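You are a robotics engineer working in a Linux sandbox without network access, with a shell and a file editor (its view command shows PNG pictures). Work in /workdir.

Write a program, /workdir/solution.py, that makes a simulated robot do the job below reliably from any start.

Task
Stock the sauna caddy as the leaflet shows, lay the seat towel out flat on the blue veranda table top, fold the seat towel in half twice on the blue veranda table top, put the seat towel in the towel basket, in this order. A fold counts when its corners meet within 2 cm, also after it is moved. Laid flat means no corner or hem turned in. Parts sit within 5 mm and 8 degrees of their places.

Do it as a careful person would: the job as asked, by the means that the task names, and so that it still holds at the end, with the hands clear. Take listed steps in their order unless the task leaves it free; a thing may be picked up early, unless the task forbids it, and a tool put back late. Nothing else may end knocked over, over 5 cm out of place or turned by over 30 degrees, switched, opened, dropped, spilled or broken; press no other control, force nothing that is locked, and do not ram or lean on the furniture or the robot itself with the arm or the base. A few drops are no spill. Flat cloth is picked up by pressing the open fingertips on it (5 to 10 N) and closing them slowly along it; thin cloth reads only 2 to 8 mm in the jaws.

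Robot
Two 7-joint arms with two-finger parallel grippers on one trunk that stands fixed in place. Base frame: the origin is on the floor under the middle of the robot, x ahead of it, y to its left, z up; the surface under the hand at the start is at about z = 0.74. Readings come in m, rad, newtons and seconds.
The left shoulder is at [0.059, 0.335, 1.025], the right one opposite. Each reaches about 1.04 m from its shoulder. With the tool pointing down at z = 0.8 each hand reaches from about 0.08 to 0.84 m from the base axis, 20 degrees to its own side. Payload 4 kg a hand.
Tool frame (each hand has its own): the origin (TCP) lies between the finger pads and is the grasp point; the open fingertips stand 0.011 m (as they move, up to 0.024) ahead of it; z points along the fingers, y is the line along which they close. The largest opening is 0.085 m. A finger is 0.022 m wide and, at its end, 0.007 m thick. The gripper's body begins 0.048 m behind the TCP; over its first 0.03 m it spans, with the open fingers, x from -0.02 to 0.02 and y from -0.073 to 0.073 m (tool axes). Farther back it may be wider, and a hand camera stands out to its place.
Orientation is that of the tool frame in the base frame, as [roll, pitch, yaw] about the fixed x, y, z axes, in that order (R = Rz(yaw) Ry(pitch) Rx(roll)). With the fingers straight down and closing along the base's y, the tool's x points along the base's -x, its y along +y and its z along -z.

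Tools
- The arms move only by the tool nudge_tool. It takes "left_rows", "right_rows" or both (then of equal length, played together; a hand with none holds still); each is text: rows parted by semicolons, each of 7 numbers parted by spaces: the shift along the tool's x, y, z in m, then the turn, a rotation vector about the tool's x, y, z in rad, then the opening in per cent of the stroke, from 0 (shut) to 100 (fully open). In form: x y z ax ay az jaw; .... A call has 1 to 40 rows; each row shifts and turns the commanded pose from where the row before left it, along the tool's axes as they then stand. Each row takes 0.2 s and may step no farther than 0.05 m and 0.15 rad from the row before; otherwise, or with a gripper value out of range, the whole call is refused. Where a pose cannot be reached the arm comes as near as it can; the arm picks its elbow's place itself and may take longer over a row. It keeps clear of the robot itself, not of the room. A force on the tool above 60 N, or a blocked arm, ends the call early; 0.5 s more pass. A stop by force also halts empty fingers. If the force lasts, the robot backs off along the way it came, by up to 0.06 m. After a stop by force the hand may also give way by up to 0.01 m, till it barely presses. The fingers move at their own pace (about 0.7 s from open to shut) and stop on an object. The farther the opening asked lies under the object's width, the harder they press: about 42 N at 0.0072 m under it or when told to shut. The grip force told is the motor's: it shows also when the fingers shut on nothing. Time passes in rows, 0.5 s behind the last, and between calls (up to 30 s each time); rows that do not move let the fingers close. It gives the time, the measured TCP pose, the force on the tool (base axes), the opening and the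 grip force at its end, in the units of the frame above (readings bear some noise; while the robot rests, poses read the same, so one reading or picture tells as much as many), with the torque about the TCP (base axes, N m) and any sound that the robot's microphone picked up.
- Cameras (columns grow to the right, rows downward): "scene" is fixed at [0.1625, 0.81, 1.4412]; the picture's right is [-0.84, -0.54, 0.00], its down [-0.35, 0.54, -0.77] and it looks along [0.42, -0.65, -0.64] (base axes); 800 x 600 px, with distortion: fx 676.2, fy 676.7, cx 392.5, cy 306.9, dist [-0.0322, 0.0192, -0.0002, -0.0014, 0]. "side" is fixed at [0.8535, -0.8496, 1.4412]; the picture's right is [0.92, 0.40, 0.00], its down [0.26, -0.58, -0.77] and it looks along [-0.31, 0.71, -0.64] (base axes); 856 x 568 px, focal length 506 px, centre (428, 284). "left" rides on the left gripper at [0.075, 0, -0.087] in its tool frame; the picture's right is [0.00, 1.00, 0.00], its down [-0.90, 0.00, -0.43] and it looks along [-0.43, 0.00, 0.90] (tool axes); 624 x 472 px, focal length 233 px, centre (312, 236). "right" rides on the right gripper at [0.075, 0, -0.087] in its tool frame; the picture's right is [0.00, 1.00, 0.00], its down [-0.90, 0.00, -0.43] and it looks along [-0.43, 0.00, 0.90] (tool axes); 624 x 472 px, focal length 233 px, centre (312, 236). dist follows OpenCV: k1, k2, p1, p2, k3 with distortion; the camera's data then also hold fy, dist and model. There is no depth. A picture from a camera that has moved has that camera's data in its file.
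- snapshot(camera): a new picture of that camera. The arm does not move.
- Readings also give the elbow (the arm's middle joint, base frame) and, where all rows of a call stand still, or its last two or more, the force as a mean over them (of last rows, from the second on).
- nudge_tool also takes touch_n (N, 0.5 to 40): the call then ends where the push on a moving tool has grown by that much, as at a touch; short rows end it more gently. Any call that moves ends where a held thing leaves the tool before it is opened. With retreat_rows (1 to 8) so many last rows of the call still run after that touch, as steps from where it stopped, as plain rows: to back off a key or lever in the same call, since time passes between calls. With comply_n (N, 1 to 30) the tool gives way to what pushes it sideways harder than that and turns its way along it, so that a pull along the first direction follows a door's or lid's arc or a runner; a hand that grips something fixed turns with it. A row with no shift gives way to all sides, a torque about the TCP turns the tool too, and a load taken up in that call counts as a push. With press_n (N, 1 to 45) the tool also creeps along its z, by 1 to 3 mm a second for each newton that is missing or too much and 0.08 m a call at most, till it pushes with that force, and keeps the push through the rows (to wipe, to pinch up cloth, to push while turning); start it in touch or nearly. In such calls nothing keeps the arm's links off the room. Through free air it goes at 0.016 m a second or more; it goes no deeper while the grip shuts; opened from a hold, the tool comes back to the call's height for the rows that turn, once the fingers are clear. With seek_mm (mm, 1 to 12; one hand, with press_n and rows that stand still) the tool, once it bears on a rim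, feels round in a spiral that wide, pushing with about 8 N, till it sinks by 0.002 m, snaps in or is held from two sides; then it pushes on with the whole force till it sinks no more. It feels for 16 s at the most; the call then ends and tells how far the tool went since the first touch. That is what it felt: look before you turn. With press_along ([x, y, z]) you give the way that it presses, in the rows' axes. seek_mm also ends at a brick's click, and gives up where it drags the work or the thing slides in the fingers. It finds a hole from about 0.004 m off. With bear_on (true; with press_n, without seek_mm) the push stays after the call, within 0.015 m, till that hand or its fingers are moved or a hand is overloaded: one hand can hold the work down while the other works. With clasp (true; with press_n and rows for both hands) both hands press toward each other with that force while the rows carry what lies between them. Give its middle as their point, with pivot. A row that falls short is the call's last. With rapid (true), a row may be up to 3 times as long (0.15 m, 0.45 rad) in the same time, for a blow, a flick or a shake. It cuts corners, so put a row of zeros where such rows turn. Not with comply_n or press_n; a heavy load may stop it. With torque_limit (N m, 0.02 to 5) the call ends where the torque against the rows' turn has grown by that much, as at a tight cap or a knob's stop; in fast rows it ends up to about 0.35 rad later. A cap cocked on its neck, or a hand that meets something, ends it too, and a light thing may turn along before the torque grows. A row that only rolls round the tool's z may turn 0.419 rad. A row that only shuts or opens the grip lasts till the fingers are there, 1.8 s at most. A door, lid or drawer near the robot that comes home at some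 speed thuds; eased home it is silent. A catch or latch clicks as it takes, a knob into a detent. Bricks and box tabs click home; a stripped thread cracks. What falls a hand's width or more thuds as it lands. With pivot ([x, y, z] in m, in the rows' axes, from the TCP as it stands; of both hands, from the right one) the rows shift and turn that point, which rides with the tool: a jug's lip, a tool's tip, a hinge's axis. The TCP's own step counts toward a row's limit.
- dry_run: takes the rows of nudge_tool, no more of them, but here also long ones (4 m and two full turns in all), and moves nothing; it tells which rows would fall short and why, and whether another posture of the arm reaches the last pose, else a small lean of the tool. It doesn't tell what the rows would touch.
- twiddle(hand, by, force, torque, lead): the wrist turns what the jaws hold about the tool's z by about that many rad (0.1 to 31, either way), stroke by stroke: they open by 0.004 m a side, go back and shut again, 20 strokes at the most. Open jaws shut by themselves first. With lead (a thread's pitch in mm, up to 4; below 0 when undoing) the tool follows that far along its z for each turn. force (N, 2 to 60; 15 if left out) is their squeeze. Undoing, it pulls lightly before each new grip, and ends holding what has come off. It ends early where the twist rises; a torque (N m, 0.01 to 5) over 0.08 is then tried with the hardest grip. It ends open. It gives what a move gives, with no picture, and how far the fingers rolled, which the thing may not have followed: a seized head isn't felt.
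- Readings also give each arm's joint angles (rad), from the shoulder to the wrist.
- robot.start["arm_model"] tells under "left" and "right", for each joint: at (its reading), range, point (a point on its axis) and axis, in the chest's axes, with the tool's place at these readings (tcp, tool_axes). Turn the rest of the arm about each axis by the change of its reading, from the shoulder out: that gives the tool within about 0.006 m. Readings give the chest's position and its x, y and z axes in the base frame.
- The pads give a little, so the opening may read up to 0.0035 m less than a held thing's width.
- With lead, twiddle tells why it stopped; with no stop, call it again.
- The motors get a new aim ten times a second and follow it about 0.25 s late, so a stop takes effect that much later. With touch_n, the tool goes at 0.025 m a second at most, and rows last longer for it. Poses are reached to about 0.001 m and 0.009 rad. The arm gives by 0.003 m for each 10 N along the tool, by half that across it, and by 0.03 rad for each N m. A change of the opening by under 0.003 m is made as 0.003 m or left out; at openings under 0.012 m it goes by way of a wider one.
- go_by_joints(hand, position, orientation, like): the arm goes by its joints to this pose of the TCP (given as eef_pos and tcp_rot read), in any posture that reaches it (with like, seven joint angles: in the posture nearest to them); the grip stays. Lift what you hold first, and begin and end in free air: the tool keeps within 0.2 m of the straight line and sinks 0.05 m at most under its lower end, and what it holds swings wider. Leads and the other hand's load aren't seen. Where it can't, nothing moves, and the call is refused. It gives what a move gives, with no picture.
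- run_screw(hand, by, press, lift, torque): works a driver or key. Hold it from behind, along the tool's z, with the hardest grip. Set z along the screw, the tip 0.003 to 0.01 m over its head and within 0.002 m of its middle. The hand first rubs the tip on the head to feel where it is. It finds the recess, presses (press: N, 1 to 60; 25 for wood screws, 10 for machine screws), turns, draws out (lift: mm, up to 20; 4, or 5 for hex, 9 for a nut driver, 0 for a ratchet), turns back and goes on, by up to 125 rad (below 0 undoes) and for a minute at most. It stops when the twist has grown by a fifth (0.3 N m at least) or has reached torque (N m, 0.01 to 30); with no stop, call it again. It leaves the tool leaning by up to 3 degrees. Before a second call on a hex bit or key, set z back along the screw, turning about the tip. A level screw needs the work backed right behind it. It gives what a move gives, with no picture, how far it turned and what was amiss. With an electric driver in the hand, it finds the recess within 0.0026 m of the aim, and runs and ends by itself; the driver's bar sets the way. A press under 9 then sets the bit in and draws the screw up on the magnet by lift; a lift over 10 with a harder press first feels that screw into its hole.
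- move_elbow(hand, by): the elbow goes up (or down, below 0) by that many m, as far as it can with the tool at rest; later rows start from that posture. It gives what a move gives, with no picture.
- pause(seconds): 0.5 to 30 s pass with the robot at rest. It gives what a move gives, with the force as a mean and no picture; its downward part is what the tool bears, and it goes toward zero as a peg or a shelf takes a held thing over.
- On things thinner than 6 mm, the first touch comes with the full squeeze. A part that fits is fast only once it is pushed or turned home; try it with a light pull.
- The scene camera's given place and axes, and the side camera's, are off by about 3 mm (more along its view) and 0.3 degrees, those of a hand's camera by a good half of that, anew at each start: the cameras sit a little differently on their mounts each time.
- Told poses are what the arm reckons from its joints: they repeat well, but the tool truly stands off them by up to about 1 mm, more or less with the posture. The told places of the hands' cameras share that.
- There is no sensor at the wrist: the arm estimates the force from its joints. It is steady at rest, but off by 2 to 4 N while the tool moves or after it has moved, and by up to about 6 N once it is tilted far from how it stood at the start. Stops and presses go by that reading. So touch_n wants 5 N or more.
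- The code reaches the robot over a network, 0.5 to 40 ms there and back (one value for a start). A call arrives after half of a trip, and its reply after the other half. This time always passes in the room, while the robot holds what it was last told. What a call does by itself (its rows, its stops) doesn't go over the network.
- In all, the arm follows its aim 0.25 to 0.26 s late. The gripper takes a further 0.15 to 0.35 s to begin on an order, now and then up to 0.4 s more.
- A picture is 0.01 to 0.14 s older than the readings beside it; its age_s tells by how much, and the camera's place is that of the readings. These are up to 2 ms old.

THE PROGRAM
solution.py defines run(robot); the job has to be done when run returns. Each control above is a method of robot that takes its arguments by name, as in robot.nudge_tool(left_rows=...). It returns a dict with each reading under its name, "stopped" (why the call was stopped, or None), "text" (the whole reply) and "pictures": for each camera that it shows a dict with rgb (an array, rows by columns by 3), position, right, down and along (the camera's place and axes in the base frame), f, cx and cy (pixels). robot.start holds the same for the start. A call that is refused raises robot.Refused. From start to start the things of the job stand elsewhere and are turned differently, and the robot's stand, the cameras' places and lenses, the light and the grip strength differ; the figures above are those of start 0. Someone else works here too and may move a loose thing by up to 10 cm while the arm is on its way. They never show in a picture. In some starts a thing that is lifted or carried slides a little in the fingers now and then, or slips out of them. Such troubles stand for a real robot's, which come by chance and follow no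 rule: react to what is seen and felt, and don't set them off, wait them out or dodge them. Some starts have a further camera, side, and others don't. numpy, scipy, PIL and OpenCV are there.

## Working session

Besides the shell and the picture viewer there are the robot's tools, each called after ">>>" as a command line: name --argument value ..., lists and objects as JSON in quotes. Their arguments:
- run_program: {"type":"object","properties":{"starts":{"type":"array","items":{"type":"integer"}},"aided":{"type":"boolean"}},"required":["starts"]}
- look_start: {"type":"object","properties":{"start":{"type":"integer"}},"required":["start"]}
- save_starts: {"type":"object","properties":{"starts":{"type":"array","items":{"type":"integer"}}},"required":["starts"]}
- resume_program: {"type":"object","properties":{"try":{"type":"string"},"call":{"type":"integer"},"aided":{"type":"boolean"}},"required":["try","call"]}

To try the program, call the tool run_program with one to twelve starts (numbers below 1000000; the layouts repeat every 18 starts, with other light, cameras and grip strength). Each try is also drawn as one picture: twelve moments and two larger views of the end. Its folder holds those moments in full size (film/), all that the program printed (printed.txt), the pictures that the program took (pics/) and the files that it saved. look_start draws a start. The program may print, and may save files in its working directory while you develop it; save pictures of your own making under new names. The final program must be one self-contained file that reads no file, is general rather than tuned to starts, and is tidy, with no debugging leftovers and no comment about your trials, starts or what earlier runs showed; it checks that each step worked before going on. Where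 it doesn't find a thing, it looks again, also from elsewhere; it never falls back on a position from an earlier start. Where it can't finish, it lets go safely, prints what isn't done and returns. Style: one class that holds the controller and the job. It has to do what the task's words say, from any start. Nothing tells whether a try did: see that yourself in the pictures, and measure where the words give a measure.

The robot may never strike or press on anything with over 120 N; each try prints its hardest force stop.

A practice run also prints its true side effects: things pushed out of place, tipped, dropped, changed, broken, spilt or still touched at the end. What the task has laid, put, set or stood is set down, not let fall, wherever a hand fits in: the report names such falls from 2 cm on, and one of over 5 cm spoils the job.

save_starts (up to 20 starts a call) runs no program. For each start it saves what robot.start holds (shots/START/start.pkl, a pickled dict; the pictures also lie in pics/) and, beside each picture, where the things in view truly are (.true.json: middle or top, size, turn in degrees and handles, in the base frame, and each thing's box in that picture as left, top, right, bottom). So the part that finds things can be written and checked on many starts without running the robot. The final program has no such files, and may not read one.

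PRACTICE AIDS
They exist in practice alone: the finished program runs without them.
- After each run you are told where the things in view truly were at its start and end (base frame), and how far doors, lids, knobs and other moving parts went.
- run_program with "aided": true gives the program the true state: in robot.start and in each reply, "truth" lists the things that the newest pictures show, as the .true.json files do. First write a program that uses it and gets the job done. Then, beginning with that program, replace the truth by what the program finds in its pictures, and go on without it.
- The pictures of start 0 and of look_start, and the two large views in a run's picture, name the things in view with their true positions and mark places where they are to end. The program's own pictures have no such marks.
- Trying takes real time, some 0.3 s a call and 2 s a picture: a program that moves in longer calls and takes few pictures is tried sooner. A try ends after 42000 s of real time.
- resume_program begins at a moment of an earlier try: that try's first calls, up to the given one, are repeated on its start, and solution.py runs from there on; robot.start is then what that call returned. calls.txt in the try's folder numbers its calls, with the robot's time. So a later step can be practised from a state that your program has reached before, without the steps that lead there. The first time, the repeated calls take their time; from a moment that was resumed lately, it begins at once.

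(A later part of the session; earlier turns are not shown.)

```bash
cd /workdir; sed -n 1,135p dev/core.py
```

```text
"""Stock the sauna caddy, then spread the seat towel, fold it twice and put it in its basket."""
from collections import namedtuple
from itertools import product

import cv2
import numpy as np
from scipy.optimize import least_squares
from scipy.spatial.distance import cdist
from scipy.spatial.transform import Rotation

TABLE = 0.74
STROKE = 0.085
UP = np.array([0.0, 0.0, 1.0])
SIDE = {"left": 1.0, "right": -1.0}
OTHER = {"left": "right", "right": "left"}
SHOULDER = {"left": np.array([0.06, 0.335, 1.025]), "right": np.array([0.06, -0.335, 1.025])}
UPPER_ARM, FOREARM = 0.421, 0.314
POSTURE = [-0.2, 0.35, -0.5, 1.45, 0.2, 1.4, 2.4]

# A hand's pose. At yaw 0 the fingers close along y and the camera is on the robot's side;
# pitch leans the fingers away from the camera, roll leans them to the left.
Pose = namedtuple("Pose", "x y z yaw pitch roll gap", defaults=(0.0, 0.0, STROKE))

# Where both hands hold the towel: their middle, the fingertips' height over the table, the direction
# from the right hand to the left one, their distance, and how far the fingers lean forward across that line.
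Hold = namedtuple("Hold", "x y lift angle span tilt", defaults=(0.0,))

# A round part: its outline as (radius, height) from the foot up, the colour of each stretch of the
# outline and of the top, the height of the fingertips on it, and its hole in the caddy's axes.
Part = namedtuple("Part", "name outline colours tips hole")
CAN = ((0.024, 0), (0.0265, 0.004), (0.0265, 0.083), (0.024, 0.092))
BOTTLE = ((0.017, 0), (0.017, 0.033), (0.017, 0.055), (0.017, 0.063), (0.0105, 0.074), (0.0115, 0.077), (0.0115, 0.09))
POT = ((0.0205, 0), (0.0205, 0.04), (0.021, 0.041), (0.021, 0.052))
SOAP = ((0.022, 0), (0.023, 0.002), (0.023, 0.034), (0.0215, 0.036))
BRUSH = ((0.0225, 0), (0.0225, 0.015), (0.024, 0.017), (0.024, 0.03), (0.011, 0.037), (0.011, 0.052),
         (0.0155, 0.054), (0.0155, 0.062), (0.012, 0.066))
PARTS = (  # in the leaflet's order
    Part("first can", CAN, (None, "red", None, "metal"), 0.05, (-0.035, 0.12)),
    Part("second can", CAN, (None, "red", None, "metal"), 0.05, (0.035, 0.12)),
    Part("green bottle", BOTTLE, ("green", None, "green", "green", None, "black", "black"), 0.036, (0.035, 0.043)),
    Part("brown bottle", BOTTLE, ("brown", None, "brown", "brown", None, "black", "black"), 0.036, (-0.035, 0.043)),
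    Part("balm pot", POT, ("white", None, "blue", "blue"), 0.026, (0.035, -0.034)),
    Part("grey bottle", BOTTLE, ("grey", None, "grey", "grey", None, "black", "black"), 0.036, (-0.035, -0.034)),
    Part("soap", SOAP, (None, "yellow", None, "yellow"), 0.0215, (-0.035, -0.111)),
    Part("brush", BRUSH, (None,) + ("wood",) * 8, 0.0215, (0.035, -0.111)),
)
CADDY_SIZE = (0.144, 0.32)
CADDY_TOP = TABLE + 0.022
CADDY_FLOOR = TABLE + 0.008
HOLE_PLAY = 0.0015
TALLEST = TABLE + 0.1
LEAFLET = (0.181, 0.42, 0.265)  # depth, width and height of the leaning sheet
BASKET = (0.275, 0.225, 0.04)
TABLE_DEPTH = 0.69
TOWEL = (0.43, 0.33)
STRIPE_PITCH = 0.068
CELL = 0.0015  # the grain of the towel's maps
SQUARE = np.array([(-0.5, -0.5), (0.5, -0.5), (0.5, 0.5), (-0.5, 0.5)])

# Cloth as seen from above: its outline (counter-clockwise) and area, a map of its red stripes with the
# place of that map's first cell, and whether the picture's border cuts it.
Cloth = namedtuple("Cloth", "outline area origin red cut")

# A hem as a polyline with the cloth on its left, the length of cloth that hangs from it, and how whole it looks.
Hem = namedtuple("Hem", "line drop merit")

# Colours as the middle and the spread of log(red / green), log(blue / green) and log(brightness).
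COLOURS = {
    "table": ((-0.42, 0.26, -0.7), (0.14, 0.09, 0.6)), "black": ((0.06, -0.03, -1.45), (0.14, 0.12, 0.4)),
    "blue": ((-0.42, 0.41, -0.22), (0.15, 0.09, 0.25)), "brown": ((0.37, -0.28, -1.2), (0.14, 0.2, 0.4)),
    "green": ((-0.53, -0.42, -1.1), (0.16, 0.18, 0.45)), "grey": ((-0.02, 0.03, -0.8), (0.09, 0.08, 0.35)),
    "metal": ((0.32, -0.3, -0.55), (0.18, 0.24, 0.35)), "red": ((1.1, 0.27, -0.7), (0.35, 0.16, 0.4)),
    "white": ((0.02, -0.03, -0.45), (0.08, 0.08, 0.45)), "wood": ((0.33, -0.5, -0.3), (0.08, 0.11, 0.4)),
    "yellow": ((0.07, -0.52, -0.2), (0.09, 0.2, 0.3)),
}


def spin(angle):
    """The matrix that turns plane vectors by an angle."""
    c, s = np.cos(angle), np.sin(angle)
    return np.array([[c, -s], [s, c]])


def heading(angle):
    return np.stack([np.cos(angle), np.sin(angle)], -1)


def bearing(vector):
    return np.arctan2(vector[1], vector[0])


def wrap(angle):
    return (angle + np.pi) % (2 * np.pi) - np.pi


def unit(vectors):
    return vectors / np.maximum(np.linalg.norm(vectors, axis=-1, keepdims=True), 1e-12)


def raised(points, z):
    """Plane points as space points at a height."""
    points = np.asarray(points, float)
    return np.concatenate([points, np.broadcast_to(z, points.shape[:-1])[..., None]], -1)


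def tool_axes(pose):
    return Rotation.from_euler("ZYX", [pose.yaw, -pose.pitch, pose.roll]).as_matrix() * [-1, 1, -1]


def tip_reach(gap):
    """How far the fingertips stand ahead of the grasp point."""
    return np.sqrt(0.057 ** 2 - (max(gap, 0.0) / 2 - 0.005) ** 2) - 0.0325


def hand_boxes(gap):
    """The hand as boxes (low corner, high corner) in the tool's axes; the first six are the fingers."""
    tip, half = tip_reach(gap), max(gap, 0.0) / 2
    finger = [((-0.011, half, tip - 0.042), (0.011, half + 0.015, tip)),
              ((-0.02, half + 0.004, tip - 0.062), (0.02, half + 0.034, tip - 0.04)),
              ((-0.02, 0.0, -0.1), (0.02, 0.058 + half / 3, -0.048))]
    mirrored = [((a[0], -b[1], a[2]), (b[0], -a[1], b[2])) for a, b in finger]
    body = [((-0.058, -0.025, -0.12), (0.0, 0.025, -0.079)), ((-0.04, -0.04, -0.2), (0.04, 0.04, -0.098)),
            ((0.066, -0.016, -0.115), (0.102, 0.016, -0.079)), ((0.0, -0.047, -0.175), (0.082, 0.047, -0.132))]
    return np.array(finger + mirrored + body)


def box_points(boxes, spacing):
    """Points that fill boxes, corners included."""
    clouds = []
    for low, high in boxes:
        ticks = [np.linspace(a, b, 2 + int((b - a) / spacing)) for a, b in zip(low, high)]
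        clouds.append(np.stack(np.meshgrid(*ticks), -1).reshape(-1, 3))
    return np.vstack(clouds)
```

```bash
cd /workdir; sed -n 365,665p dev/core.py
```

```text
    return fit_outline(views, lambda soft: soft[..., 0] - 0.5 * soft[..., 2], corners, low, high)


def warmth(view, grid, z=TABLE + 0.003):
    """For the points of a level grid: log(red / blue), log(red / green), red, and whether they are in view."""
    pixels = project(view, raised(grid, z))
    red, green, blue = np.moveaxis(np.log(sample(view["rgb"], pixels) + 0.02), -1, 0)
    return cv2.GaussianBlur(red - blue, (0, 0), 0.8), red - green, np.exp(red), sample(view["free"], pixels) > 0.5


def table_front(view):
    """The x of the table's front edge, or None if too little of it shows."""
    grid = plane_grid((0.1, -0.4), (0.7, 0.4), 0.003)
    warm, _, _, shown = warmth(view, grid)
    blue = cv2.morphologyEx(np.uint8(shown & (warm < np.percentile(warm[shown], 8) + 0.3)), cv2.MORPH_OPEN, np.ones((9, 9)))
    first = blue.argmax(0)
    edge = grid[first[(first > 3) & shown[first - 3, np.arange(len(first))]], 0, 0]
    return np.percentile(edge, 30) if len(edge) > 40 else None


def map_cloth(view, grid, clear):
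    """The largest red-striped thing that lies on the clear part of the blue table, or None."""
    warm, redness, light, shown = warmth(view, grid)
    clear = clear & shown
    table = np.percentile(warm[clear], 20) if clear.any() else 0.0
    other = clear & (warm > table + 0.35)
    if other.sum() < 3000:
        return None
    lit = light > 0.38 * np.percentile(light[other], 95)  # the table is warm too where it lies in deep shadow
    mask = np.uint8(clear & lit & (warm > 0.4 * table + 0.6 * np.median(warm[other & lit])))
    mask = cv2.morphologyEx(cv2.morphologyEx(mask, cv2.MORPH_CLOSE, np.ones((3, 3))), cv2.MORPH_OPEN, np.ones((2, 2)))
    stripes = redness > np.median(redness[other & lit]) + 0.35
    contours = cv2.findContours(mask, cv2.RETR_EXTERNAL, cv2.CHAIN_APPROX_NONE)[0]
    for contour in sorted(contours, key=cv2.contourArea, reverse=True)[:3]:
        mask = cv2.drawContours(np.zeros_like(mask), [contour], 0, 1, cv2.FILLED)
        if np.sum(mask & stripes) > 100:
            return Cloth(grid[0, 0] + contour[:, 0, ::-1] * CELL, mask.sum() * CELL ** 2, grid[0, 0],
                         np.float32(mask & stripes), np.any(cv2.dilate(mask, np.ones((7, 7))) & ~shown))
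    return None


def spaced(outline, step):
    """A closed outline's points at equal steps."""
    closed = np.vstack([outline, outline[:1]])
    way = np.r_[0, np.cumsum(np.linalg.norm(np.diff(closed, axis=0), axis=1))]
    ticks = np.arange(0, way[-1], step)
    return np.stack([np.interp(ticks, way, column) for column in closed.T], -1)


def vertices(outline, play):
    """The corners of the polygon that follows an outline within some play."""
    return cv2.approxPolyDP(np.float32(outline), play, True)[:, 0].astype(float)


def leftward(vector):
    return unit(vector)[..., ::-1] * [-1, 1]


def red_along(cloth, line, depths):
    """For points along a polyline with the cloth on its left: whether red lies at any of some depths inside."""
    length = np.linalg.norm(np.diff(line, axis=0), axis=1).sum()
    probes = spaced(line, 0.002)[:int(length / 0.002) + 1, None] + np.array(depths)[:, None] * leftward(line[-1] - line[0])
    return sample(cloth.red, ((probes - cloth.origin) / CELL)[..., ::-1]).max(1) > 0.5


def leg(cloth, point, reach):
    """The way from a point of the outline to the one that lies a reach farther along it (or back, below 0)."""
    onward = np.roll(cloth.outline, -np.linalg.norm(cloth.outline - point, axis=1).argmin(), 0)[::int(np.sign(reach))]
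    return onward[np.argmax(np.linalg.norm(onward - point, axis=1) > abs(reach))] - point


def bluntness(cloth, point, reaches):
    """How far the outline is from a square corner with straight legs at a point (rad)."""
    ahead, behind = (np.array([bearing(leg(cloth, point, way * reach)) for reach in reaches]) for way in (1, -1))
    return np.abs(wrap(behind[:, None] - ahead - np.pi / 2)).max()


def find_hems(cloth):
    """Stretches of the outline that look like hems; the stripes run along the short hems and across the long ones."""
    corners = vertices(cloth.outline, 0.003)
    blunt = np.array([min(bluntness(cloth, corner, (0.025, 0.06)), 1.0) for corner in corners])
    hems = []
    for first in range(len(corners)):
        for count in range(2, min(len(corners), 10) + 1):
            chosen = (first + np.arange(count)) % len(corners)
            line = corners[chosen]
            chord = np.linalg.norm(line[-1] - line[0])
            if not 0.235 < chord < TOWEL[0] + 0.025 or np.any(unit(np.diff(line, axis=0)) @ unit(line[-1] - line[0]) < 0.7):
                continue
            flaws = 0.15 * blunt[chosen[[0, -1]]].sum() + 2 * np.abs((line - line[0]) @ leftward(line[-1] - line[0])).max()
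            lined = red_along(cloth, line, np.arange(0.001, 0.022, 0.002)).mean()
            crossings = 0.002 * np.diff(np.flatnonzero(np.diff(np.int8(red_along(cloth, line, (0.012, 0.014)))) > 0))
            if lined > 0.8 and chord < TOWEL[1] + 0.025:
                hems.append(Hem(line, TOWEL[0], chord / TOWEL[1] - flaws - (1 - lined)))
            elif chord > 0.8 * TOWEL[0] and np.sum(np.abs(crossings - STRIPE_PITCH) < 0.007) >= 4:
                hems.append(Hem(line, TOWEL[1], chord / TOWEL[0] - flaws))
    return hems


def find_corners(cloth):
    """Places where the outline shows one of the towel's own corners, and the way from each into the cloth."""
    found = []
    for point in vertices(cloth.outline, 0.003):
        ahead, behind = leg(cloth, point, 0.035), leg(cloth, point, -0.035)
        lined = [red_along(cloth, point + np.array(line), np.arange(0.001, 0.022, 0.002)).mean()
                 for line in ((0.15 * ahead, ahead), (behind, 0.15 * behind))]
        if bluntness(cloth, point, (0.018, 0.035)) < 0.45 and max(lined) > 0.85 and min(lined) < 0.7:
            found.append((point, unit(unit(ahead) + unit(behind))))
    return found


def find_tip(cloth, direction):
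    """The outline's farthest point in a direction, and the way from there into the cloth."""
    tip = cloth.outline[np.argmax(cloth.outline @ direction)]
    ahead, behind = bearing(leg(cloth, tip, 0.035)), bearing(leg(cloth, tip, -0.035))
    return tip, heading(ahead + (behind - ahead) % (2 * np.pi) / 2)


def fit_sheet(cloth):
    """The four corners of straight sides laid along the outline, and how far the outline strays from them."""
    points = spaced(cloth.outline, 0.003)
    corners = cv2.boxPoints(cv2.minAreaRect(np.float32(points))).astype(float)
    for _ in range(3):
        normals = leftward(np.roll(corners, -1, 0) - corners)
        nearest = np.abs(np.sum((points[:, None] - corners) * normals, axis=-1)).argmin(1)
        if np.bincount(nearest, minlength=4).min() < 5:
            break
        lines = np.array([cv2.fitLine(np.float32(1000 * points[nearest == side]), cv2.DIST_L1, 0, 0.01, 0.01)[:, 0]
                          for side in range(4)])
        normals = leftward(lines[:, :2])
        levels = np.sum(normals * lines[:, 2:], axis=1) / 1000
        corners = np.array([np.linalg.lstsq(normals[[side - 1, side]], levels[[side - 1, side]], rcond=None)[0]
                            for side in range(4)])
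    strays = np.linalg.norm(spaced(corners, 0.002)[:, None] - points, axis=-1)
    return corners, max(strays.min(0).max(), strays.min(1).max())


def hold_between(left, right):
    """The hold whose fingertips are at two points, given as x, y and height over the table."""
    return Hold(*(left + right) / 2, np.pi / 2 + wrap(bearing(left - right) - np.pi / 2), np.linalg.norm(left - right))


def forward(hold):
    return heading(hold.angle - np.pi / 2)


def wrist(pose):
    return pose[:3] - 0.31 * tool_axes(pose)[:, 2]


def forearm(hand, pose):
    """Points along a forearm whose elbow is up."""
    arm = wrist(pose) - SHOULDER[hand]
    span = np.linalg.norm(arm)
    along = min((span ** 2 + UPPER_ARM ** 2 - FOREARM ** 2) / (2 * span), UPPER_ARM)
    elbow = along * unit(arm) + np.sqrt(UPPER_ARM ** 2 - along ** 2) * unit(np.cross(arm, np.cross(UP, arm)))
    return SHOULDER[hand] + np.linspace(elbow, arm, 20)


def shifted(hold, step, rise=0.0):
    return hold._replace(x=hold.x + step[0], y=hold.y + step[1], lift=hold.lift + rise)


class SaunaJob:
    """The controller of both arms and the job that they do."""

    def __init__(self, robot):
        self.robot = robot
        self.state = robot.start
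        self.mount = {hand: np.zeros(6) for hand in SIDE}
        self.goal = {hand: Pose(0, 0, 0, 0.0) for hand in SIDE}
        for hand in SIDE:
            self.resync(hand)
        self.caddy = None
        self.leaflet = None
        self.basket = None
        self.front = None
        self.site = None
        self.hold = None
        self.twist = {}
        self.last_held = np.zeros(2)
        self.loose = {}
        self.stocked = []

    # ---- arms ----

    def tool(self, hand):
        """The measured place and axes of a tool."""
        return (np.array(self.state[hand + "_eef_pos"]),
                Rotation.from_euler("xyz", self.state[hand + "_tcp_rot"]).as_matrix())

    def width(self, hand):
        return self.state[hand + "_gripper_width"]

    def resync(self, hand):
        """Take the measured pose as the hand's goal."""
        place, axes = self.tool(hand)
        yaw, pitch, roll = Rotation.from_matrix(axes * [-1, 1, -1]).as_euler("ZYX")
        old = self.goal[hand]
        self.goal[hand] = Pose(*place, old.yaw + wrap(yaw - old.yaw), -pitch, roll, old.gap)

    def move(self, paths, pace=0.045, rest=0, **options):
        """Lead each hand of `paths` through its list of poses. Returns whether they arrived."""
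        rows = {hand: [] for hand in paths}
        at = {hand: self.tool(hand) for hand in paths}
        for leg in zip(*paths.values()):
            ends = dict(zip(paths, leg))
            count = max(int(np.ceil(max(np.linalg.norm(end[:3] - at[hand][0]) / pace,
                                        np.linalg.norm(np.subtract(end, self.goal[hand])[3:6]) / 0.12, 1)))
                        for hand, end in ends.items())
            for hand, end in ends.items():
                begin = np.array(self.goal[hand])
                begin[:3] = at[hand][0]
                for share in np.arange(1, count + 1) / count:
                    pose = Pose(*(begin + share * (end - begin)))
                    place, axes = at[hand]
                    at[hand] = np.array(pose[:3]), tool_axes(pose)
                    step = np.r_[(at[hand][0] - place) @ axes, Rotation.from_matrix(axes.T @ at[hand][1]).as_rotvec()]
                    rows[hand].append((step, end.gap))
                self.goal[hand] = end
        for hand in paths:
            rows[hand] += [(np.zeros(6), self.goal[hand].gap)] * rest
        for first in range(0, len(rows[hand]), 40):
            texts = {hand + "_rows": "; ".join(" ".join(f"{v:.5f}" for v in step) + f" {100 * np.clip(gap / STROKE, 0, 1):.1f}"
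                                               for step, gap in rows[hand][first:first + 40]) for hand in paths}
            self.state = self.robot.nudge_tool(**texts, **options)
            if self.state["stopped"] or "out of reach" in self.state["text"]:
                break
        arrived = not self.state["stopped"]
        for hand in paths:
            place, axes = self.tool(hand)
            miss = np.linalg.norm(place - at[hand][0])
            if self.state["stopped"] or miss > 0.01 or Rotation.from_matrix(axes.T @ at[hand][1]).magnitude() > 0.025:
                self.resync(hand)
            arrived = arrived and miss < 0.015
        return arrived

    def go(self, hand, *poses, **options):
        return self.move({hand: poses}, **options)

    def rise(self, hand, z):
        if self.goal[hand].z < z:
            self.go(hand, self.goal[hand]._replace(z=z))

    def set_gap(self, hand, gap, rest=1):
        """Move only the fingers."""
        self.goal[hand] = self.goal[hand]._replace(gap=gap)
        row = f"0 0 0 0 0 0 {100 * np.clip(gap / STROKE, 0, 1):.1f}"
        self.state = self.robot.nudge_tool(**{hand + "_rows": "; ".join([row] * (1 + rest))})

    def wrist_yaw(self, hand, place, yaw):
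        """The turn equal to yaw that the wrist can reach at a place, and how far it is from the wrist's ends."""
        azimuth = bearing(np.subtract(place[:2], SHOULDER[hand][:2]))
        wound = (SIDE[hand] * (yaw - azimuth) + 0.3) % (2 * np.pi) - 0.3
        return azimuth + SIDE[hand] * wound, min(wound - 0.12, 5.45 - wound)

    def spare_reach(self, hand, pose):
        """How far a pose lies inside what the arm's length and the wrist's bend allow."""
        arm = wrist(pose) - SHOULDER[hand]
        span = np.linalg.norm(arm)
        slant = np.arccos(np.clip((span ** 2 + FOREARM ** 2 - UPPER_ARM ** 2) / (2 * span * FOREARM), -1, 1))
        return min(0.728 - span, 0.2 * (1.95 + slant - np.arccos(arm @ tool_axes(pose)[:, 2] / span)))

    def park_pose(self, hand):
        return Pose(0.4, 0.3 * SIDE[hand], 1.12, 0.2 * SIDE[hand], gap=self.goal[hand].gap)

    def home(self, hand):
        """Go to the parking place in the usual posture."""
        pose = self.park_pose(hand)
        self.rise(hand, 1.05)
        self.state = self.robot.go_by_joints(hand=hand, position=list(pose[:3]), like=POSTURE,
                                             orientation=Rotation.from_matrix(tool_axes(pose)).as_euler("xyz").tolist())
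        self.goal[hand] = pose
        self.resync(hand)

    # ---- pictures ----

    def look(self, hand):
        """A picture from a hand's camera, with its gradients and a mask of what the fingers leave free."""
        picture = self.robot.snapshot(camera=hand)["pictures"][hand]
        return self.make_view(hand, picture, self.tool(hand), self.width(hand))

    def make_view(self, hand, picture, tool, gap):
        rgb = np.asarray(picture["rgb"], np.float32) / 255
        told = np.array(picture["position"]), np.array([picture[key] for key in ("right", "down", "along")])
        view = remounted(dict(hand=hand, rgb=rgb, told=told, f=picture["f"], tool=tool,
                              centre=np.array([picture["cx"], picture["cy"]]) - 0.5), self.mount[hand])
        soft = view["soft"] = cv2.GaussianBlur(np.sqrt(rgb), (0, 0), 0.7)
        view["gx"], view["gy"] = (cv2.Sobel(soft, cv2.CV_32F, *order) / 8 for order in ((1, 0), (0, 1)))
        logs = np.log(soft ** 2 + 0.02)
        view["tint"] = np.dstack([logs[..., 0] - logs[..., 1], logs[..., 2] - logs[..., 1], logs.max(-1)])
        free = np.ones(rgb.shape[:2], np.float32)
        for box in hand_boxes(gap)[:6]:
            corners = project(view, tool[0] + box_points([box], 1.0) @ tool[1].T)
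            cv2.fillConvexPoly(free, cv2.convexHull(corners.astype(np.int32)), 0)
        view["free"] = cv2.erode(free, np.ones((9, 9), np.uint8), borderType=cv2.BORDER_CONSTANT, borderValue=0)
        return view

    # ---- the caddy ----

    def spot_caddy(self, view):
```

```bash
cd /workdir; sed -n 915,1390p dev/core.py
```

```text
        self.let_go(part)
        return False

    def stock_caddy(self):
        """Put the parts in their holes in the leaflet's order, looking anew after each setback."""
        for turn in range(10):
            if self.take_stock(turn):
                for part in PARTS[len(self.stocked):]:
                    if part not in self.loose or not self.stock(part):
                        self.note("SETBACK", part.name)
                        break
                    del self.loose[part]
                    self.stocked.append(part)
                else:
                    return True
        return False

    # ---- seeing the towel ----

    def room(self, points):
        """How far table points lie from the front edge, the basket, the caddy and the leaflet."""
        def from_box(frame, size):
            return np.linalg.norm(np.maximum(np.abs(within(frame, points)) - np.array(size[:2]) / 2, 0), axis=-1)

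        stand = np.r_[placed(self.leaflet, (0.2, 0.0)), self.leaflet[2]]
        return np.stack([points[..., 0] - self.front, from_box(self.basket, BASKET), from_box(self.caddy, CADDY_SIZE),
                         from_box(stand, (0.4, LEAFLET[1]))], -1)

    def look_down(self, hand, place, z):
        """A picture of the table round a place."""
        yaw = SIDE[hand] * max(0.0, SIDE[hand] * bearing(place - SHOULDER[hand][:2]) + 0.25)
        self.go(hand, self.leaning(hand, place, z - TABLE, yaw, STROKE), rest=2)
        return self.look(hand)

    def find_site(self):
        """Find the basket and the table's edge, and choose where the towel is to lie. Returns whether that worked."""
        for turn in range(4):
            shift = 0.05 * min(turn, 1) * heading(2.4 * turn)
            views = [self.look_down("right", shift + place, 1.12) for place in ((0.36, -0.2), (0.55, -0.3))]
            front, (basket, contrast) = table_front(views[0]), find_basket(views)
            self.note("front", front, "basket", basket, round(contrast, 2))
            if front is not None and contrast > 0.4:
                self.front, self.basket = front, basket
                sites = plane_grid((0.35, -0.25), (0.65, 0.25), 0.005).reshape(-1, 2)
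                spare = self.room(sites[:, None] + spaced(SQUARE * TOWEL[::-1], 0.02)).min(1) - (0.055, 0.08, 0.09, 0.06)
                crowding = np.sum(np.minimum(spare, 0) ** 2, axis=1) + 0.02 * np.sum((sites - (0.48, 0.0)) ** 2, axis=1)
                self.site = sites[np.argmin(crowding)]
                self.note("site", self.site, spare[np.argmin(crowding)])
                self.park("right")
                return True
        return False

    def map_towel(self, view):
        grid = plane_grid((self.front, self.basket[1] - 0.1), (self.front + TABLE_DEPTH - 0.05, self.caddy[1] + 0.1), CELL)
        return map_cloth(view, grid, np.all(self.room(grid) > (0.005, 0.008, 0.008, 0.008), axis=-1))

    def see_towel(self, place, z=1.13):
        """Look at the towel, from higher up or farther aside until all of it shows."""
        cloth = None
        for turn in range(4):
            cloth = self.map_towel(self.look_down("left", place + (0.01, 0.0), min(z + 0.04 * turn, 1.2)))
            if cloth is None:
                place = self.site + 0.12 * heading(2.4 * turn)
            elif cloth.cut:
                place = (cloth.outline.min(0) + cloth.outline.max(0)) / 2
            else:
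                break
        return cloth

    # ---- handling the towel ----

    def leaning(self, hand, place, lift, yaw, gap, tilt=(0.0, 0.0), other=None):
        """The most upright reachable pose with the fingertips over a place, clear of the other arm if its pose is given.

        Near the table both fingertips stay equally high, but for a tilt that is asked."""
        azimuth = bearing(np.subtract(place, SHOULDER[hand][:2]))
        yaw = azimuth + SIDE[hand] * np.clip(SIDE[hand] * (yaw - azimuth), 0.13, 5.4)
        away = heading(azimuth - yaw)
        ways = [unit(away * (1, 0)), away] if lift < 0.03 and gap > 0.037 else [away]
        for way, lean in ((way, lean) for way in ways for lean in np.arange(0, 0.6 if way[1] == 0 else 1.2, 0.02)):
            ahead, aside = np.sin(lean) * way + tilt @ spin(yaw)
            pose = Pose(0, 0, 0, yaw, np.arcsin(np.clip(ahead / np.sqrt(1 - aside ** 2), -1, 1)), np.arcsin(aside), gap)
            axes = tool_axes(pose)
            tips = raised(place, TABLE + lift + np.abs(axes[2, :2]) @ (0.011, gap / 2 + 0.005))
            pose = Pose(*(tips - tip_reach(gap) * axes[:, 2]), *pose[3:])
            clear = other is None or cdist([wrist(pose)], forearm(OTHER[hand], other)).min() > 0.115
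            if clear and self.spare_reach(hand, pose) > 0.012:
                break
        return pose

    def nearest_yaw(self, hand, place, way):
        """The yaw nearest to the hand's own in which its fingers close along a way."""
        yaws = [self.wrist_yaw(hand, place, bearing(way) + turn) for turn in (np.pi / 2, -np.pi / 2)]
        return sorted(yaws, key=lambda choice: abs(choice[0] - self.goal[hand].yaw) + 10 * (choice[1] < 0))[0][0]

    def fits(self, hand, pose):
        """Whether a hand reaches a pose and has room there."""
        posts = self.obstacles(None)
        posts = posts[np.linalg.norm(posts[:, :2] - pose[:2], axis=1) < 0.2]
        return self.spare_reach(hand, pose) > 0.01 and self.clearance(pose, box_points(hand_boxes(pose.gap), 0.02), posts) > 0.004

    def apart(self, *poses):
        """The least distance between the hands in two poses."""
        one, other = (pose[:3] + box_points(hand_boxes(pose.gap), 0.025) @ tool_axes(pose).T for pose in poses)
        return cdist(one, other).min()

    def park(self, *hands):
        """Take empty hands up and out of the way."""
        paths = {}
        for hand in hands:
            now = self.goal[hand]
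            paths[hand] = [now if now.z > 0.88 else self.leaning(hand, now[:2], 0.13, now.yaw, now.gap),
                           self.park_pose(hand)._replace(gap=STROKE)]
        if not self.move(paths):
            for hand in hands:
                self.home(hand)

    def hands_at(self, hold, gap):
        places = {hand: hold[:2] + SIDE[hand] * hold.span / 2 * heading(hold.angle) for hand in SIDE}
        poses = {}
        for hand in sorted(SIDE, key=lambda hand: -places[hand][0]):
            poses[hand] = self.leaning(hand, places[hand], hold.lift, hold.angle + self.twist[hand], gap,
                                       hold.tilt * forward(hold), poses.get(OTHER[hand]))
        return {hand: poses[hand] for hand in SIDE}

    def carry(self, *holds, gap=0.0, pace=0.04, **options):
        """Lead both hands together through some holds. Returns whether they arrived."""
        steps = []
        for hold in holds:
            change = np.subtract(hold, self.hold)
            count = int(np.ceil(max((np.linalg.norm(change[:3]) + abs(change[4]) / 2) / pace, abs(change[3]) / 0.1, 1)))
            steps += [self.hands_at(Hold(*(self.hold + change * (k + 1) / count)), gap) for k in range(count)]
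            self.hold = hold
        return self.move({hand: [step[hand] for step in steps] for hand in SIDE}, **options)

    def measure_hold(self):
        """Take the hold from where the shut fingertips are."""
        self.hold = hold_between(*(place + tip_reach(0) * axes[:, 2] - TABLE * UP for place, axes in map(self.tool, SIDE)))

    def grips(self, *hands):
        return all(self.goal[hand].gap == 0 and self.width(hand) > 0.0007 for hand in hands)

    def pinch(self, poses, drift=(0.0, 0.0)):
        """Close the fingertips slowly along the cloth and ease it off the table. Returns whether all hands have cloth.

        With a drift, the hands move that way as they close, so that the fingers on that side stand still."""
        closing = {}
        for hand, pose in poses.items():
            self.go(hand, pose._replace(z=pose.z - 0.006), touch_n=6)
            self.note("touch", hand, np.round(pose, 3), round(self.tool(hand)[0][2] - pose.z, 4))
            gaps = np.linspace(pose.gap, 0.0, 1 + round(pose.gap / 0.0056))
            late = np.r_[gaps[0], gaps[:-1]]  # the fingers follow a row behind the arm
            sag = np.abs(tool_axes(pose)[2, 1:]) @ [late / 2, [tip_reach(gap) for gap in late]]
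            levels = self.tool(hand)[0][2] - 0.0035 + 0.8 * (sag - sag[0])
            places = pose[:2] + np.outer(pose.gap - late, drift) / 2 + np.outer(np.arange(len(gaps)) % 2, 0.001 * heading(pose.yaw))
            closing[hand] = [Pose(*place, z, *pose[3:6], gap) for place, z, gap in zip(places, levels, gaps)]
        self.move(closing, rest=3)
        self.note("shut", [(self.width(hand), self.state[hand + "_ft_force"]) for hand in poses])
        self.move({hand: [path[-1]._replace(z=path[-1].z + rise) for rise in np.geomspace(0.0015, 0.02, 9)]
                   for hand, path in closing.items()}, rest=1)
        self.note("eased", [self.width(hand) for hand in poses])
        self.peek(*poses)
        return self.grips(*poses)

    def drop(self, *hands):
        """Open the fingers where they are and leave."""
        self.move({hand: [self.goal[hand]._replace(z=self.goal[hand].z + 0.001, gap=0.03)] for hand in hands}, rest=3)
        self.park(*hands)

    def pinch_tip(self, hand, tip, inward):
        """Pinch the cloth just inside a tip of its outline, and deeper in if that fails."""
        for depth in (0.02, 0.035, 0.06):
            place = tip + depth * inward
            pose = self.leaning(hand, place, 0.0, self.nearest_yaw(hand, place, inward), 0.04)
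            if self.fits(hand, pose) and pose.x > self.front + 0.015 and self.apart(pose, self.goal[OTHER[hand]]) > 0.03:
                above = self.leaning(hand, place, 0.14, pose.yaw, pose.gap)
                if self.go(hand, above, pose._replace(z=pose.z + 0.04)) and self.pinch({hand: pose}):
                    return True
                self.set_gap(hand, 0.04, rest=2)
                self.go(hand, above)
        return False

    def choose_twist(self, holds, gap):
        """Turn each hand's camera inward or outward, so that both have room in some holds. Returns whether they do."""
        options = {hand: [] for hand in SIDE}
        for halves in range(-1, 4):
            self.twist = {hand: SIDE[hand] * np.pi * halves for hand in SIDE}
            for hand in SIDE:
                poses = [self.hands_at(hold, gap)[hand] for hold in holds]
                strain = max(abs(pose.yaw - hold.angle - self.twist[hand]) for pose, hold in zip(poses, holds))
                if strain < 0.5 and all(self.fits(hand, pose) for pose in poses):
                    options[hand].append((self.twist[hand], 0.05 * strain + 0.0005 * halves, poses))
        best = -np.inf
        for (left, left_cost, left_poses), (right, right_cost, right_poses) in product(*options.values()):
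            apart = min(0.05, *map(self.apart, left_poses, right_poses))
            if apart > 0.02 and apart - left_cost - right_cost > best:
                best, self.twist = apart - left_cost - right_cost, {"left": left, "right": right}
        return best > -np.inf

    def plan_lay(self, grip, gap, end, way, length):
        """The holds that lift cloth till a length hangs free and draw it down along a way to an end; None without room."""
        high = Hold(*(end[:2] - (length + 0.035) * way), end.lift + length + 0.045, end.angle, grip.span)
        holds = [grip, Hold(*(2 * np.array(grip[:2]) + high[:2]) / 3, high.lift, grip.angle, grip.span), high,
                 high._replace(lift=length + 0.012), shifted(high, 0.05 * way)._replace(lift=length - 0.012),
                 shifted(end, -0.02 * way, 0.018), end, shifted(end, 0.018 * way)]
        if grip.x - grip.span / 2 * abs(np.cos(grip.angle)) > self.front + 0.012 and self.choose_twist(holds, gap):
            return holds
        self.note("no room", np.round(grip, 3), np.round(end, 3))
        return None

    def pinch_pair(self, hold, gap, least=0.0007):
        """Pinch the cloth at both places of a hold, closing across the line between them.

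        A tilt pins the cloth under the forward or rear fingers. Returns whether both jaws hold the least thickness."""
        poses = self.hands_at(hold, gap)
        drift = np.sign(hold.tilt) * forward(hold)
        self.park(*SIDE)
        self.hold = Hold(0.45, 0.0, 0.25, np.pi / 2, 0.5)
        ready = self.move({hand: [pose] for hand, pose in self.hands_at(self.hold, gap).items()})
        ready = ready and self.carry(hold._replace(lift=0.14), gap=gap)
        ready = ready and self.move({hand: [pose._replace(z=pose.z + 0.025)] for hand, pose in poses.items()}, rest=1)
        self.hold = shifted(hold, gap / 2 * drift, 0.02)
        return ready and self.pinch(poses, drift) and all(self.width(hand) > least for hand in SIDE)

    def hang(self, *holds):
        """Lift the pinched cloth through some holds and let it come to rest. Returns whether both hands still have it."""
        hung = self.carry(self.hold._replace(lift=0.05), *holds, rest=5) and self.grips(*SIDE)
        self.note("hung", hung, [self.width(hand) for hand in SIDE])
        self.true_corners("hung")
        return hung

    def lay(self, holds, gap, least=0.0007):
        """Carry out a planned lay, if the jaws catch cloth of some least thickness. Returns whether all went well."""
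        if not self.pinch_pair(holds[0], gap, least):
            self.drop(*SIDE)
        elif self.hang(*holds[1:4]) and self.carry(*holds[4:-1], pace=self.LANDING):
            self.release(holds[-1])
            return True
        else:
            self.abandon()
        return False

    def release(self, hold):
        """Open the fingers on the way to a hold, and leave."""
        self.peek(*SIDE)
        self.carry(hold, gap=0.036, rest=3)
        self.carry(hold._replace(lift=0.15), gap=0.036)
        self.park(*SIDE)

    def abandon(self):
        """Set down in the clear whatever the hands still hold."""
        holding = [hand for hand in SIDE if self.grips(hand)]
        if holding and all(self.goal[hand].gap == 0 for hand in SIDE):
            self.measure_hold()
            aside = sum(SIDE[hand] for hand in holding) * self.hold.span / 2
            self.carry(self.hold._replace(lift=max(self.hold.lift, 0.25)),
                       Hold(self.site[0], self.site[1] - aside / 2, 0.4, np.pi / 2, self.hold.span))
        if len(holding) == 2:
            self.carry(Hold(self.site[0] + 0.08, self.site[1], 0.02, np.pi / 2, min(self.hold.span, 0.3)))
        elif holding:
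            hand = holding[0]
            self.park(OTHER[hand])
            self.go(hand, *(self.leaning(hand, self.site + (ahead, SIDE[hand] * aside), lift, 0.0, 0.0)
                            for ahead, aside, lift in ((0.0, -0.05, 0.4), (0.05, 0.12, 0.02))))
        self.drop(*SIDE)

    def draw_out(self, hand):
        """Hang the towel from one hand, draw it along the table, and pinch its tail with the other hand."""
        way = np.array([0.0, SIDE[hand]])
        here, line = np.array(self.goal[hand][:2]), self.site + (0.02, 0.0)
        self.go(OTHER[hand], self.park_pose(OTHER[hand])._replace(y=line[1] - 0.45 * SIDE[hand], yaw=-0.6 * SIDE[hand]))
        self.go(hand, self.leaning(hand, (2 * here + line) / 3, 0.2, self.goal[hand].yaw, 0.0),
                self.leaning(hand, line - 0.18 * way, 0.55, 0.0, 0.0), rest=4)
        if not self.grips(hand):
            return False
        self.go(hand, *(self.leaning(hand, line + along * way, lift, 0.0, 0.0) for along, lift in ((0.0, 0.4), (0.19, 0.19), (0.23, 0.16))),
                pace=0.035)
        cloth = self.map_towel(self.look_down(OTHER[hand], line - 0.16 * way + (0.03, 0.0), 1.02)) if self.grips(hand) else None
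        self.tell("kite")
        if cloth is None:
            return False
        tail = find_tip(cloth, -way)
        corners = [corner for corner in find_corners(cloth) if (corner[0] - tail[0]) @ way < 0.05]
        self.note("corners", np.round(corners, 3).tolist())
        return self.pinch_tip(OTHER[hand], *min(corners or [tail], key=lambda corner: corner[0] @ way))

    def stretch(self):
        """Lift the towel by both hands and part them until it is taut. Returns whether both still have it."""
        self.measure_hold()
        self.twist = {hand: np.pi * np.round(self.goal[hand].yaw / np.pi) - np.pi / 2 for hand in SIDE}
        place = np.array(self.goal["left"][:2]), np.array(self.goal["right"][:2])
        self.move({hand: [self.leaning(hand, at, 0.17, self.twist[hand] + self.hold.angle, 0.0)] for hand, at in zip(SIDE, place)})
        self.hold = self.hold._replace(lift=0.17)
        if self.grips(*SIDE) and self.carry(Hold(*self.site, 0.3, np.pi / 2, min(self.hold.span, 0.3))):
            self.carry(self.hold._replace(span=0.51), touch_n=5)
            self.measure_hold()
            self.note("span", self.hold.span)
            self.carry(self.hold._replace(span=self.hold.span - 0.012))
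        return self.grips(*SIDE)

    def open_heap(self, cloth, turn):
        """Take the towel by a tip and by the corner that then hangs lowest, and lay it down stretched between them."""
        middle = cloth.outline.mean(0)
        tips = sorted((find_tip(cloth, heading(angle)) for angle in np.arange(0, 2 * np.pi, np.pi / 8)),
                      key=lambda found: -np.linalg.norm(found[0] - middle))
        corners = sorted(find_corners(cloth), key=lambda found: bluntness(cloth, found[0], (0.018, 0.035, 0.05)))
        tips = [(tip, inward) for tip, inward in corners[turn % 3 // 2:] + tips[2 * (turn % 4):]
                if np.all(self.room(tip + 0.02 * inward) > (0.02, 0.06, 0.07, 0.05))]
        tip, inward = tips[0] if tips else (middle, unit(self.site - middle))
        hand = "left" if tip[1] > middle[1] else "right"
        self.park(*SIDE)
        if not self.pinch_tip(hand, tip, inward):
            return self.park(hand)
        for passes in range(3):
            if not (self.draw_out(hand) and self.stretch()):
                return self.abandon()
            if self.hold.span > 0.36 or passes == 2:
                break
            self.carry(self.hold._replace(lift=0.06, span=min(self.hold.span, 0.28)))
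            self.drop(hand)
            hand = OTHER[hand]
        line = self.site + (0.11, 0.0) + np.arange(-0.3, 0.3, 0.005)[:, None] * (0, 1)
        free = line[np.all(self.room(line) > (0.0, 0.075, 0.085, 0.045), axis=1) | (np.abs(line - self.site)[:, 1] < 0.15)]
        end = Hold(*free.mean(0), 0.008, np.pi / 2, min(self.hold.span, np.ptp(free[:, 1])))
        if not self.carry(shifted(end, (-0.3, 0.0), 0.31)._replace(span=self.hold.span), shifted(end, (-0.12, 0.0), 0.12), end, pace=0.03):
            return self.abandon()
        self.release(end)

    def lay_by_hem(self, hem):
        """Take a hem by its ends and lay the towel out behind it. Returns whether there was room to try."""
        line = hem.line
        inward = leftward(line[-1] - line[0])
        ends = [end + 0.014 * unit(inner - end) + 0.012 * inward for end, inner in (line[:2], line[:-3:-1])]
        right, left = sorted(ends, key=lambda end: end[1] + 0.4 * end[0] * (line[0, 1] + line[-1, 1]) / 2)
        grip = hold_between(*raised([left, right], 0.0))
        if hem.drop == TOWEL[1]:
            angle, way = np.pi / 2, heading(np.pi if inward[0] < 0 and hem.merit > 0.8 else 0.0)
        else:
            angle = 0.0 if left[0] > right[0] else np.pi
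            way = heading(angle + np.pi / 2)
        for short in (0.02, 0.04, 0.06):
            end = self.site + (hem.drop / 2 - short) * way
            holds = self.plan_lay(grip, 0.04, Hold(*end, 0.004, angle, grip.span), way, hem.drop - 0.02)
            if holds is not None:
                self.last_held = end
                self.lay(holds, 0.04)
                return True
        return False

    def smooth(self, corners):
        """Skim outward over each pair of opposite corners, just clear of the flat cloth."""
        outward = unit(unit(corners - np.roll(corners, 1, 0)) + unit(corners - np.roll(corners, -1, 0)))
        self.park(*SIDE)
        for pair in ((0, 2), (1, 3)):
            paths = {}
            for hand, k in zip(SIDE, sorted(pair, key=lambda k: -corners[k, 1])):
                yaw = self.nearest_yaw(hand, corners[k], outward[k])
                for beyond, turn in product((0.02, 0.005, -0.01), (0.0, SIDE[hand] * np.pi, -SIDE[hand] * np.pi)):
                    path = [self.leaning(hand, corners[k] + along * outward[k], lift, yaw + turn, 0.0)
                            for along, lift in ((-0.07, 0.13), (-0.07, 0.025), (-0.07, 0.004), (beyond, 0.004), (beyond, 0.13))]
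                    if abs(path[3].yaw - yaw - turn) < 0.5 and self.fits(hand, path[3]):
                        paths[hand] = path
                        break
            self.note("skim", {hand: np.round(path[3][:4], 2) for hand, path in paths.items()})
            if paths and self.move({hand: path[:2] for hand, path in paths.items()}):
                self.move({hand: path[2:4] for hand, path in paths.items()}, pace=0.02)
                self.move({hand: path[4:] for hand, path in paths.items()})
        self.park(*SIDE)

    def lies_as(self, cloth, size, stray, misfit):
        """The corners, long side first, if the cloth lies as a rectangle of a size within some limits; otherwise None."""
        if cloth is None or cloth.cut:
            return None
        corners, strayed = fit_sheet(cloth)
        sides = np.linalg.norm(np.roll(corners, -1, 0) - corners, axis=1)
        first = int(sides[0] + sides[2] < sides[1] + sides[3])
        errors = np.roll(sides, -first) - np.tile(size, 2)
        self.note("sheet", np.round(errors * 1000), "stray", round(strayed * 1000, 1), "area", round(cloth.area / np.prod(size), 3))
        return np.roll(corners, -first, 0) if strayed < stray and np.abs(errors).max() < misfit else None

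    def spread_towel(self):
        """Work the towel until it lies flat. Returns its corners, or None."""
        smoothed = False
        for turn in range(self.ROUNDS):
            cloth = self.see_towel(self.site)
            self.tell("round")
            corners = self.lies_as(cloth, TOWEL, *((0.009, 0.012) if smoothed else (0.035, 0.025)))
            if corners is not None and smoothed:
                return corners
            smoothed = corners is not None
            if smoothed:
                self.smooth(corners)
            elif cloth is not None:
                hems = find_hems(cloth)
                hems.sort(key=lambda hem: 0.15 * (np.linalg.norm(hem.line[[0, -1]].mean(0) - self.last_held) < 0.09) - hem.merit)
                self.note("hems", [(np.round(hem.line[[0, -1]], 3).tolist(), round(hem.merit, 2)) for hem in hems[:3]])
                if not any(self.lay_by_hem(hem) for hem in hems[:8]):
                    self.open_heap(cloth, turn)
        return None

    def fold_first(self, corners):
        """Fold the flat towel across its long side: lift it by the line of the crease and draw it down again."""
        near, far = sorted(((corners[0] + corners[1]) / 2, (corners[2] + corners[3]) / 2), key=lambda end: end[0])
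        inset = 0.014 * unit(far - near)
        grip = hold_between(*raised([near + inset, far - inset], 0.0))
        way, length = heading(np.pi / 2), TOWEL[0] / 2 - 0.02
        holds = self.plan_lay(grip, 0.054, Hold(*(self.site + (length / 2 + 0.01) * way), 0.004, np.pi, grip.span), way, length)
        return holds is not None and self.lay(holds, 0.054, least=0.0017)

    def edge_grip(self, left, right, way, depth, inset, tilt):
        """The hold and the opening that span the cloth from just outside an edge to a depth forward (1) or back (-1)."""
        along = inset * unit(left - right)
        hold = hold_between(*raised([left - along, right + along], 0.0))
        return shifted(hold, way * (depth - 0.012) / 2 * forward(hold))._replace(tilt=way * tilt), depth + 0.012

    def sight_corner(self, hand, expected, outward):
        """Where a hand's camera shows the corner of the cloth that is expected near a place, or None."""
        view = self.look(hand)
        grid = plane_grid(expected - 0.15, expected + 0.15, CELL)
        cloth = map_cloth(view, grid, self.room(grid).min(-1) > 0.005)
        near = [] if cloth is None else cloth.outline[np.linalg.norm(cloth.outline - expected, axis=1) < 0.045]
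        corner = near[np.argmax(near @ outward)] if len(near) else None
        self.note("corner", hand, expected, corner)
        return corner if corner is not None and np.linalg.norm(corner - expected) < 0.038 else None

    def fold_second(self, corners):
        """Fold the halved towel again: hang it by its near edge, lay its lower half away and bring the edge back over it."""
        right, left = sorted(sorted(corners, key=lambda corner: corner[0])[:2], key=lambda corner: corner[1])
        depth, inset, way = self.DEPTH2, 0.014, heading(0.0)
        grip, gap = self.edge_grip(left, right, 1, depth, inset, 0.05)
        length, half = TOWEL[1] - depth + 0.004, TOWEL[1] / 2
        edge = Hold(*(self.site - half / 2 * way), 0.0, np.pi / 2, grip.span)
        holds = [shifted(edge, ahead * way, lift) for ahead, lift in (
            (-0.03, length + 0.04), (-0.03, length + 0.012), (0.02, length - 0.012), (half + 0.015, length - half), (0.125, 0.085),
            (depth + 0.035, 0.05))]
        if not (self.choose_twist([grip] + holds, gap) and self.pinch_pair(grip, gap, least=0.0029)):
            return self.drop(*SIDE)
        if not (self.hang(*holds[:2]) and self.carry(*holds[2:4], pace=self.LANDING) and self.carry(*holds[4:], pace=0.02, rest=2)):
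            return self.abandon()
        self.true_corners("over")
        ends = [edge[:2] + SIDE[hand] * (grip.span / 2 + inset) * leftward(way) for hand in SIDE]
        ends = [self.sight_corner(hand, end, unit(np.array([-1.0, SIDE[hand]]))) for hand, end in zip(SIDE, ends)]
        if any(end is None for end in ends):
            return self.abandon()
        edge = hold_between(*raised(ends, 0.0))._replace(span=grip.span)
        way = forward(edge)
        self.carry(shifted(edge, (depth + 0.01) * way, 0.03), shifted(edge, (depth - self.OVER) * way, 0.014), pace=0.02, rest=1)
        self.true_corners("down")
        self.peek(*SIDE)
        self.carry(shifted(self.hold, -0.018 * way), gap=0.036, rest=3)
        self.true_corners("open")
        self.peek(*SIDE)
        self.carry(self.hold._replace(lift=0.05), gap=0.036)
        for lift in self.SKIMS:
            self.carry(shifted(edge, 0.07 * way, 0.05), rest=1)
            self.carry(shifted(edge, 0.07 * way, lift), shifted(edge, -0.01 * way, lift), shifted(edge, -0.01 * way, 0.05), pace=0.02)
            self.true_corners("skim")
        self.peek(*SIDE)
        self.carry(self.hold._replace(lift=0.15))
        self.park(*SIDE)

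    def stow(self, corners):
        """Take the folded towel by its last crease, and lay it in the basket."""
        right, left = sorted(sorted(corners, key=lambda corner: corner[0])[2:], key=lambda corner: corner[1])
        grip, gap = self.edge_grip(left, right, -1, self.DEPTH3, 0.015, 0.07)
        length, way = TOWEL[1] / 2 - self.DEPTH3 + 0.004, heading(self.basket[2] + np.pi / 2)
        edge = Hold(*(self.basket[:2] - TOWEL[1] / 4 * way), 0.005, np.pi + self.basket[2], grip.span)
        holds = [shifted(grip, -0.12 * forward(grip), length + 0.07)._replace(tilt=0.0)]
        holds += [shifted(edge, ahead * way, lift) for ahead, lift in (
            (0.0, length + 0.07), (0.0, length + 0.015), (0.04, length - 0.012), (length - 0.018, 0.028), (length - 0.002, 0.012),
            (length + 0.012, 0.018))]
        return self.choose_twist([grip] + holds, 0.036) and self.lay([grip] + holds, gap, least=0.0035)


def run(robot):
    pass
```

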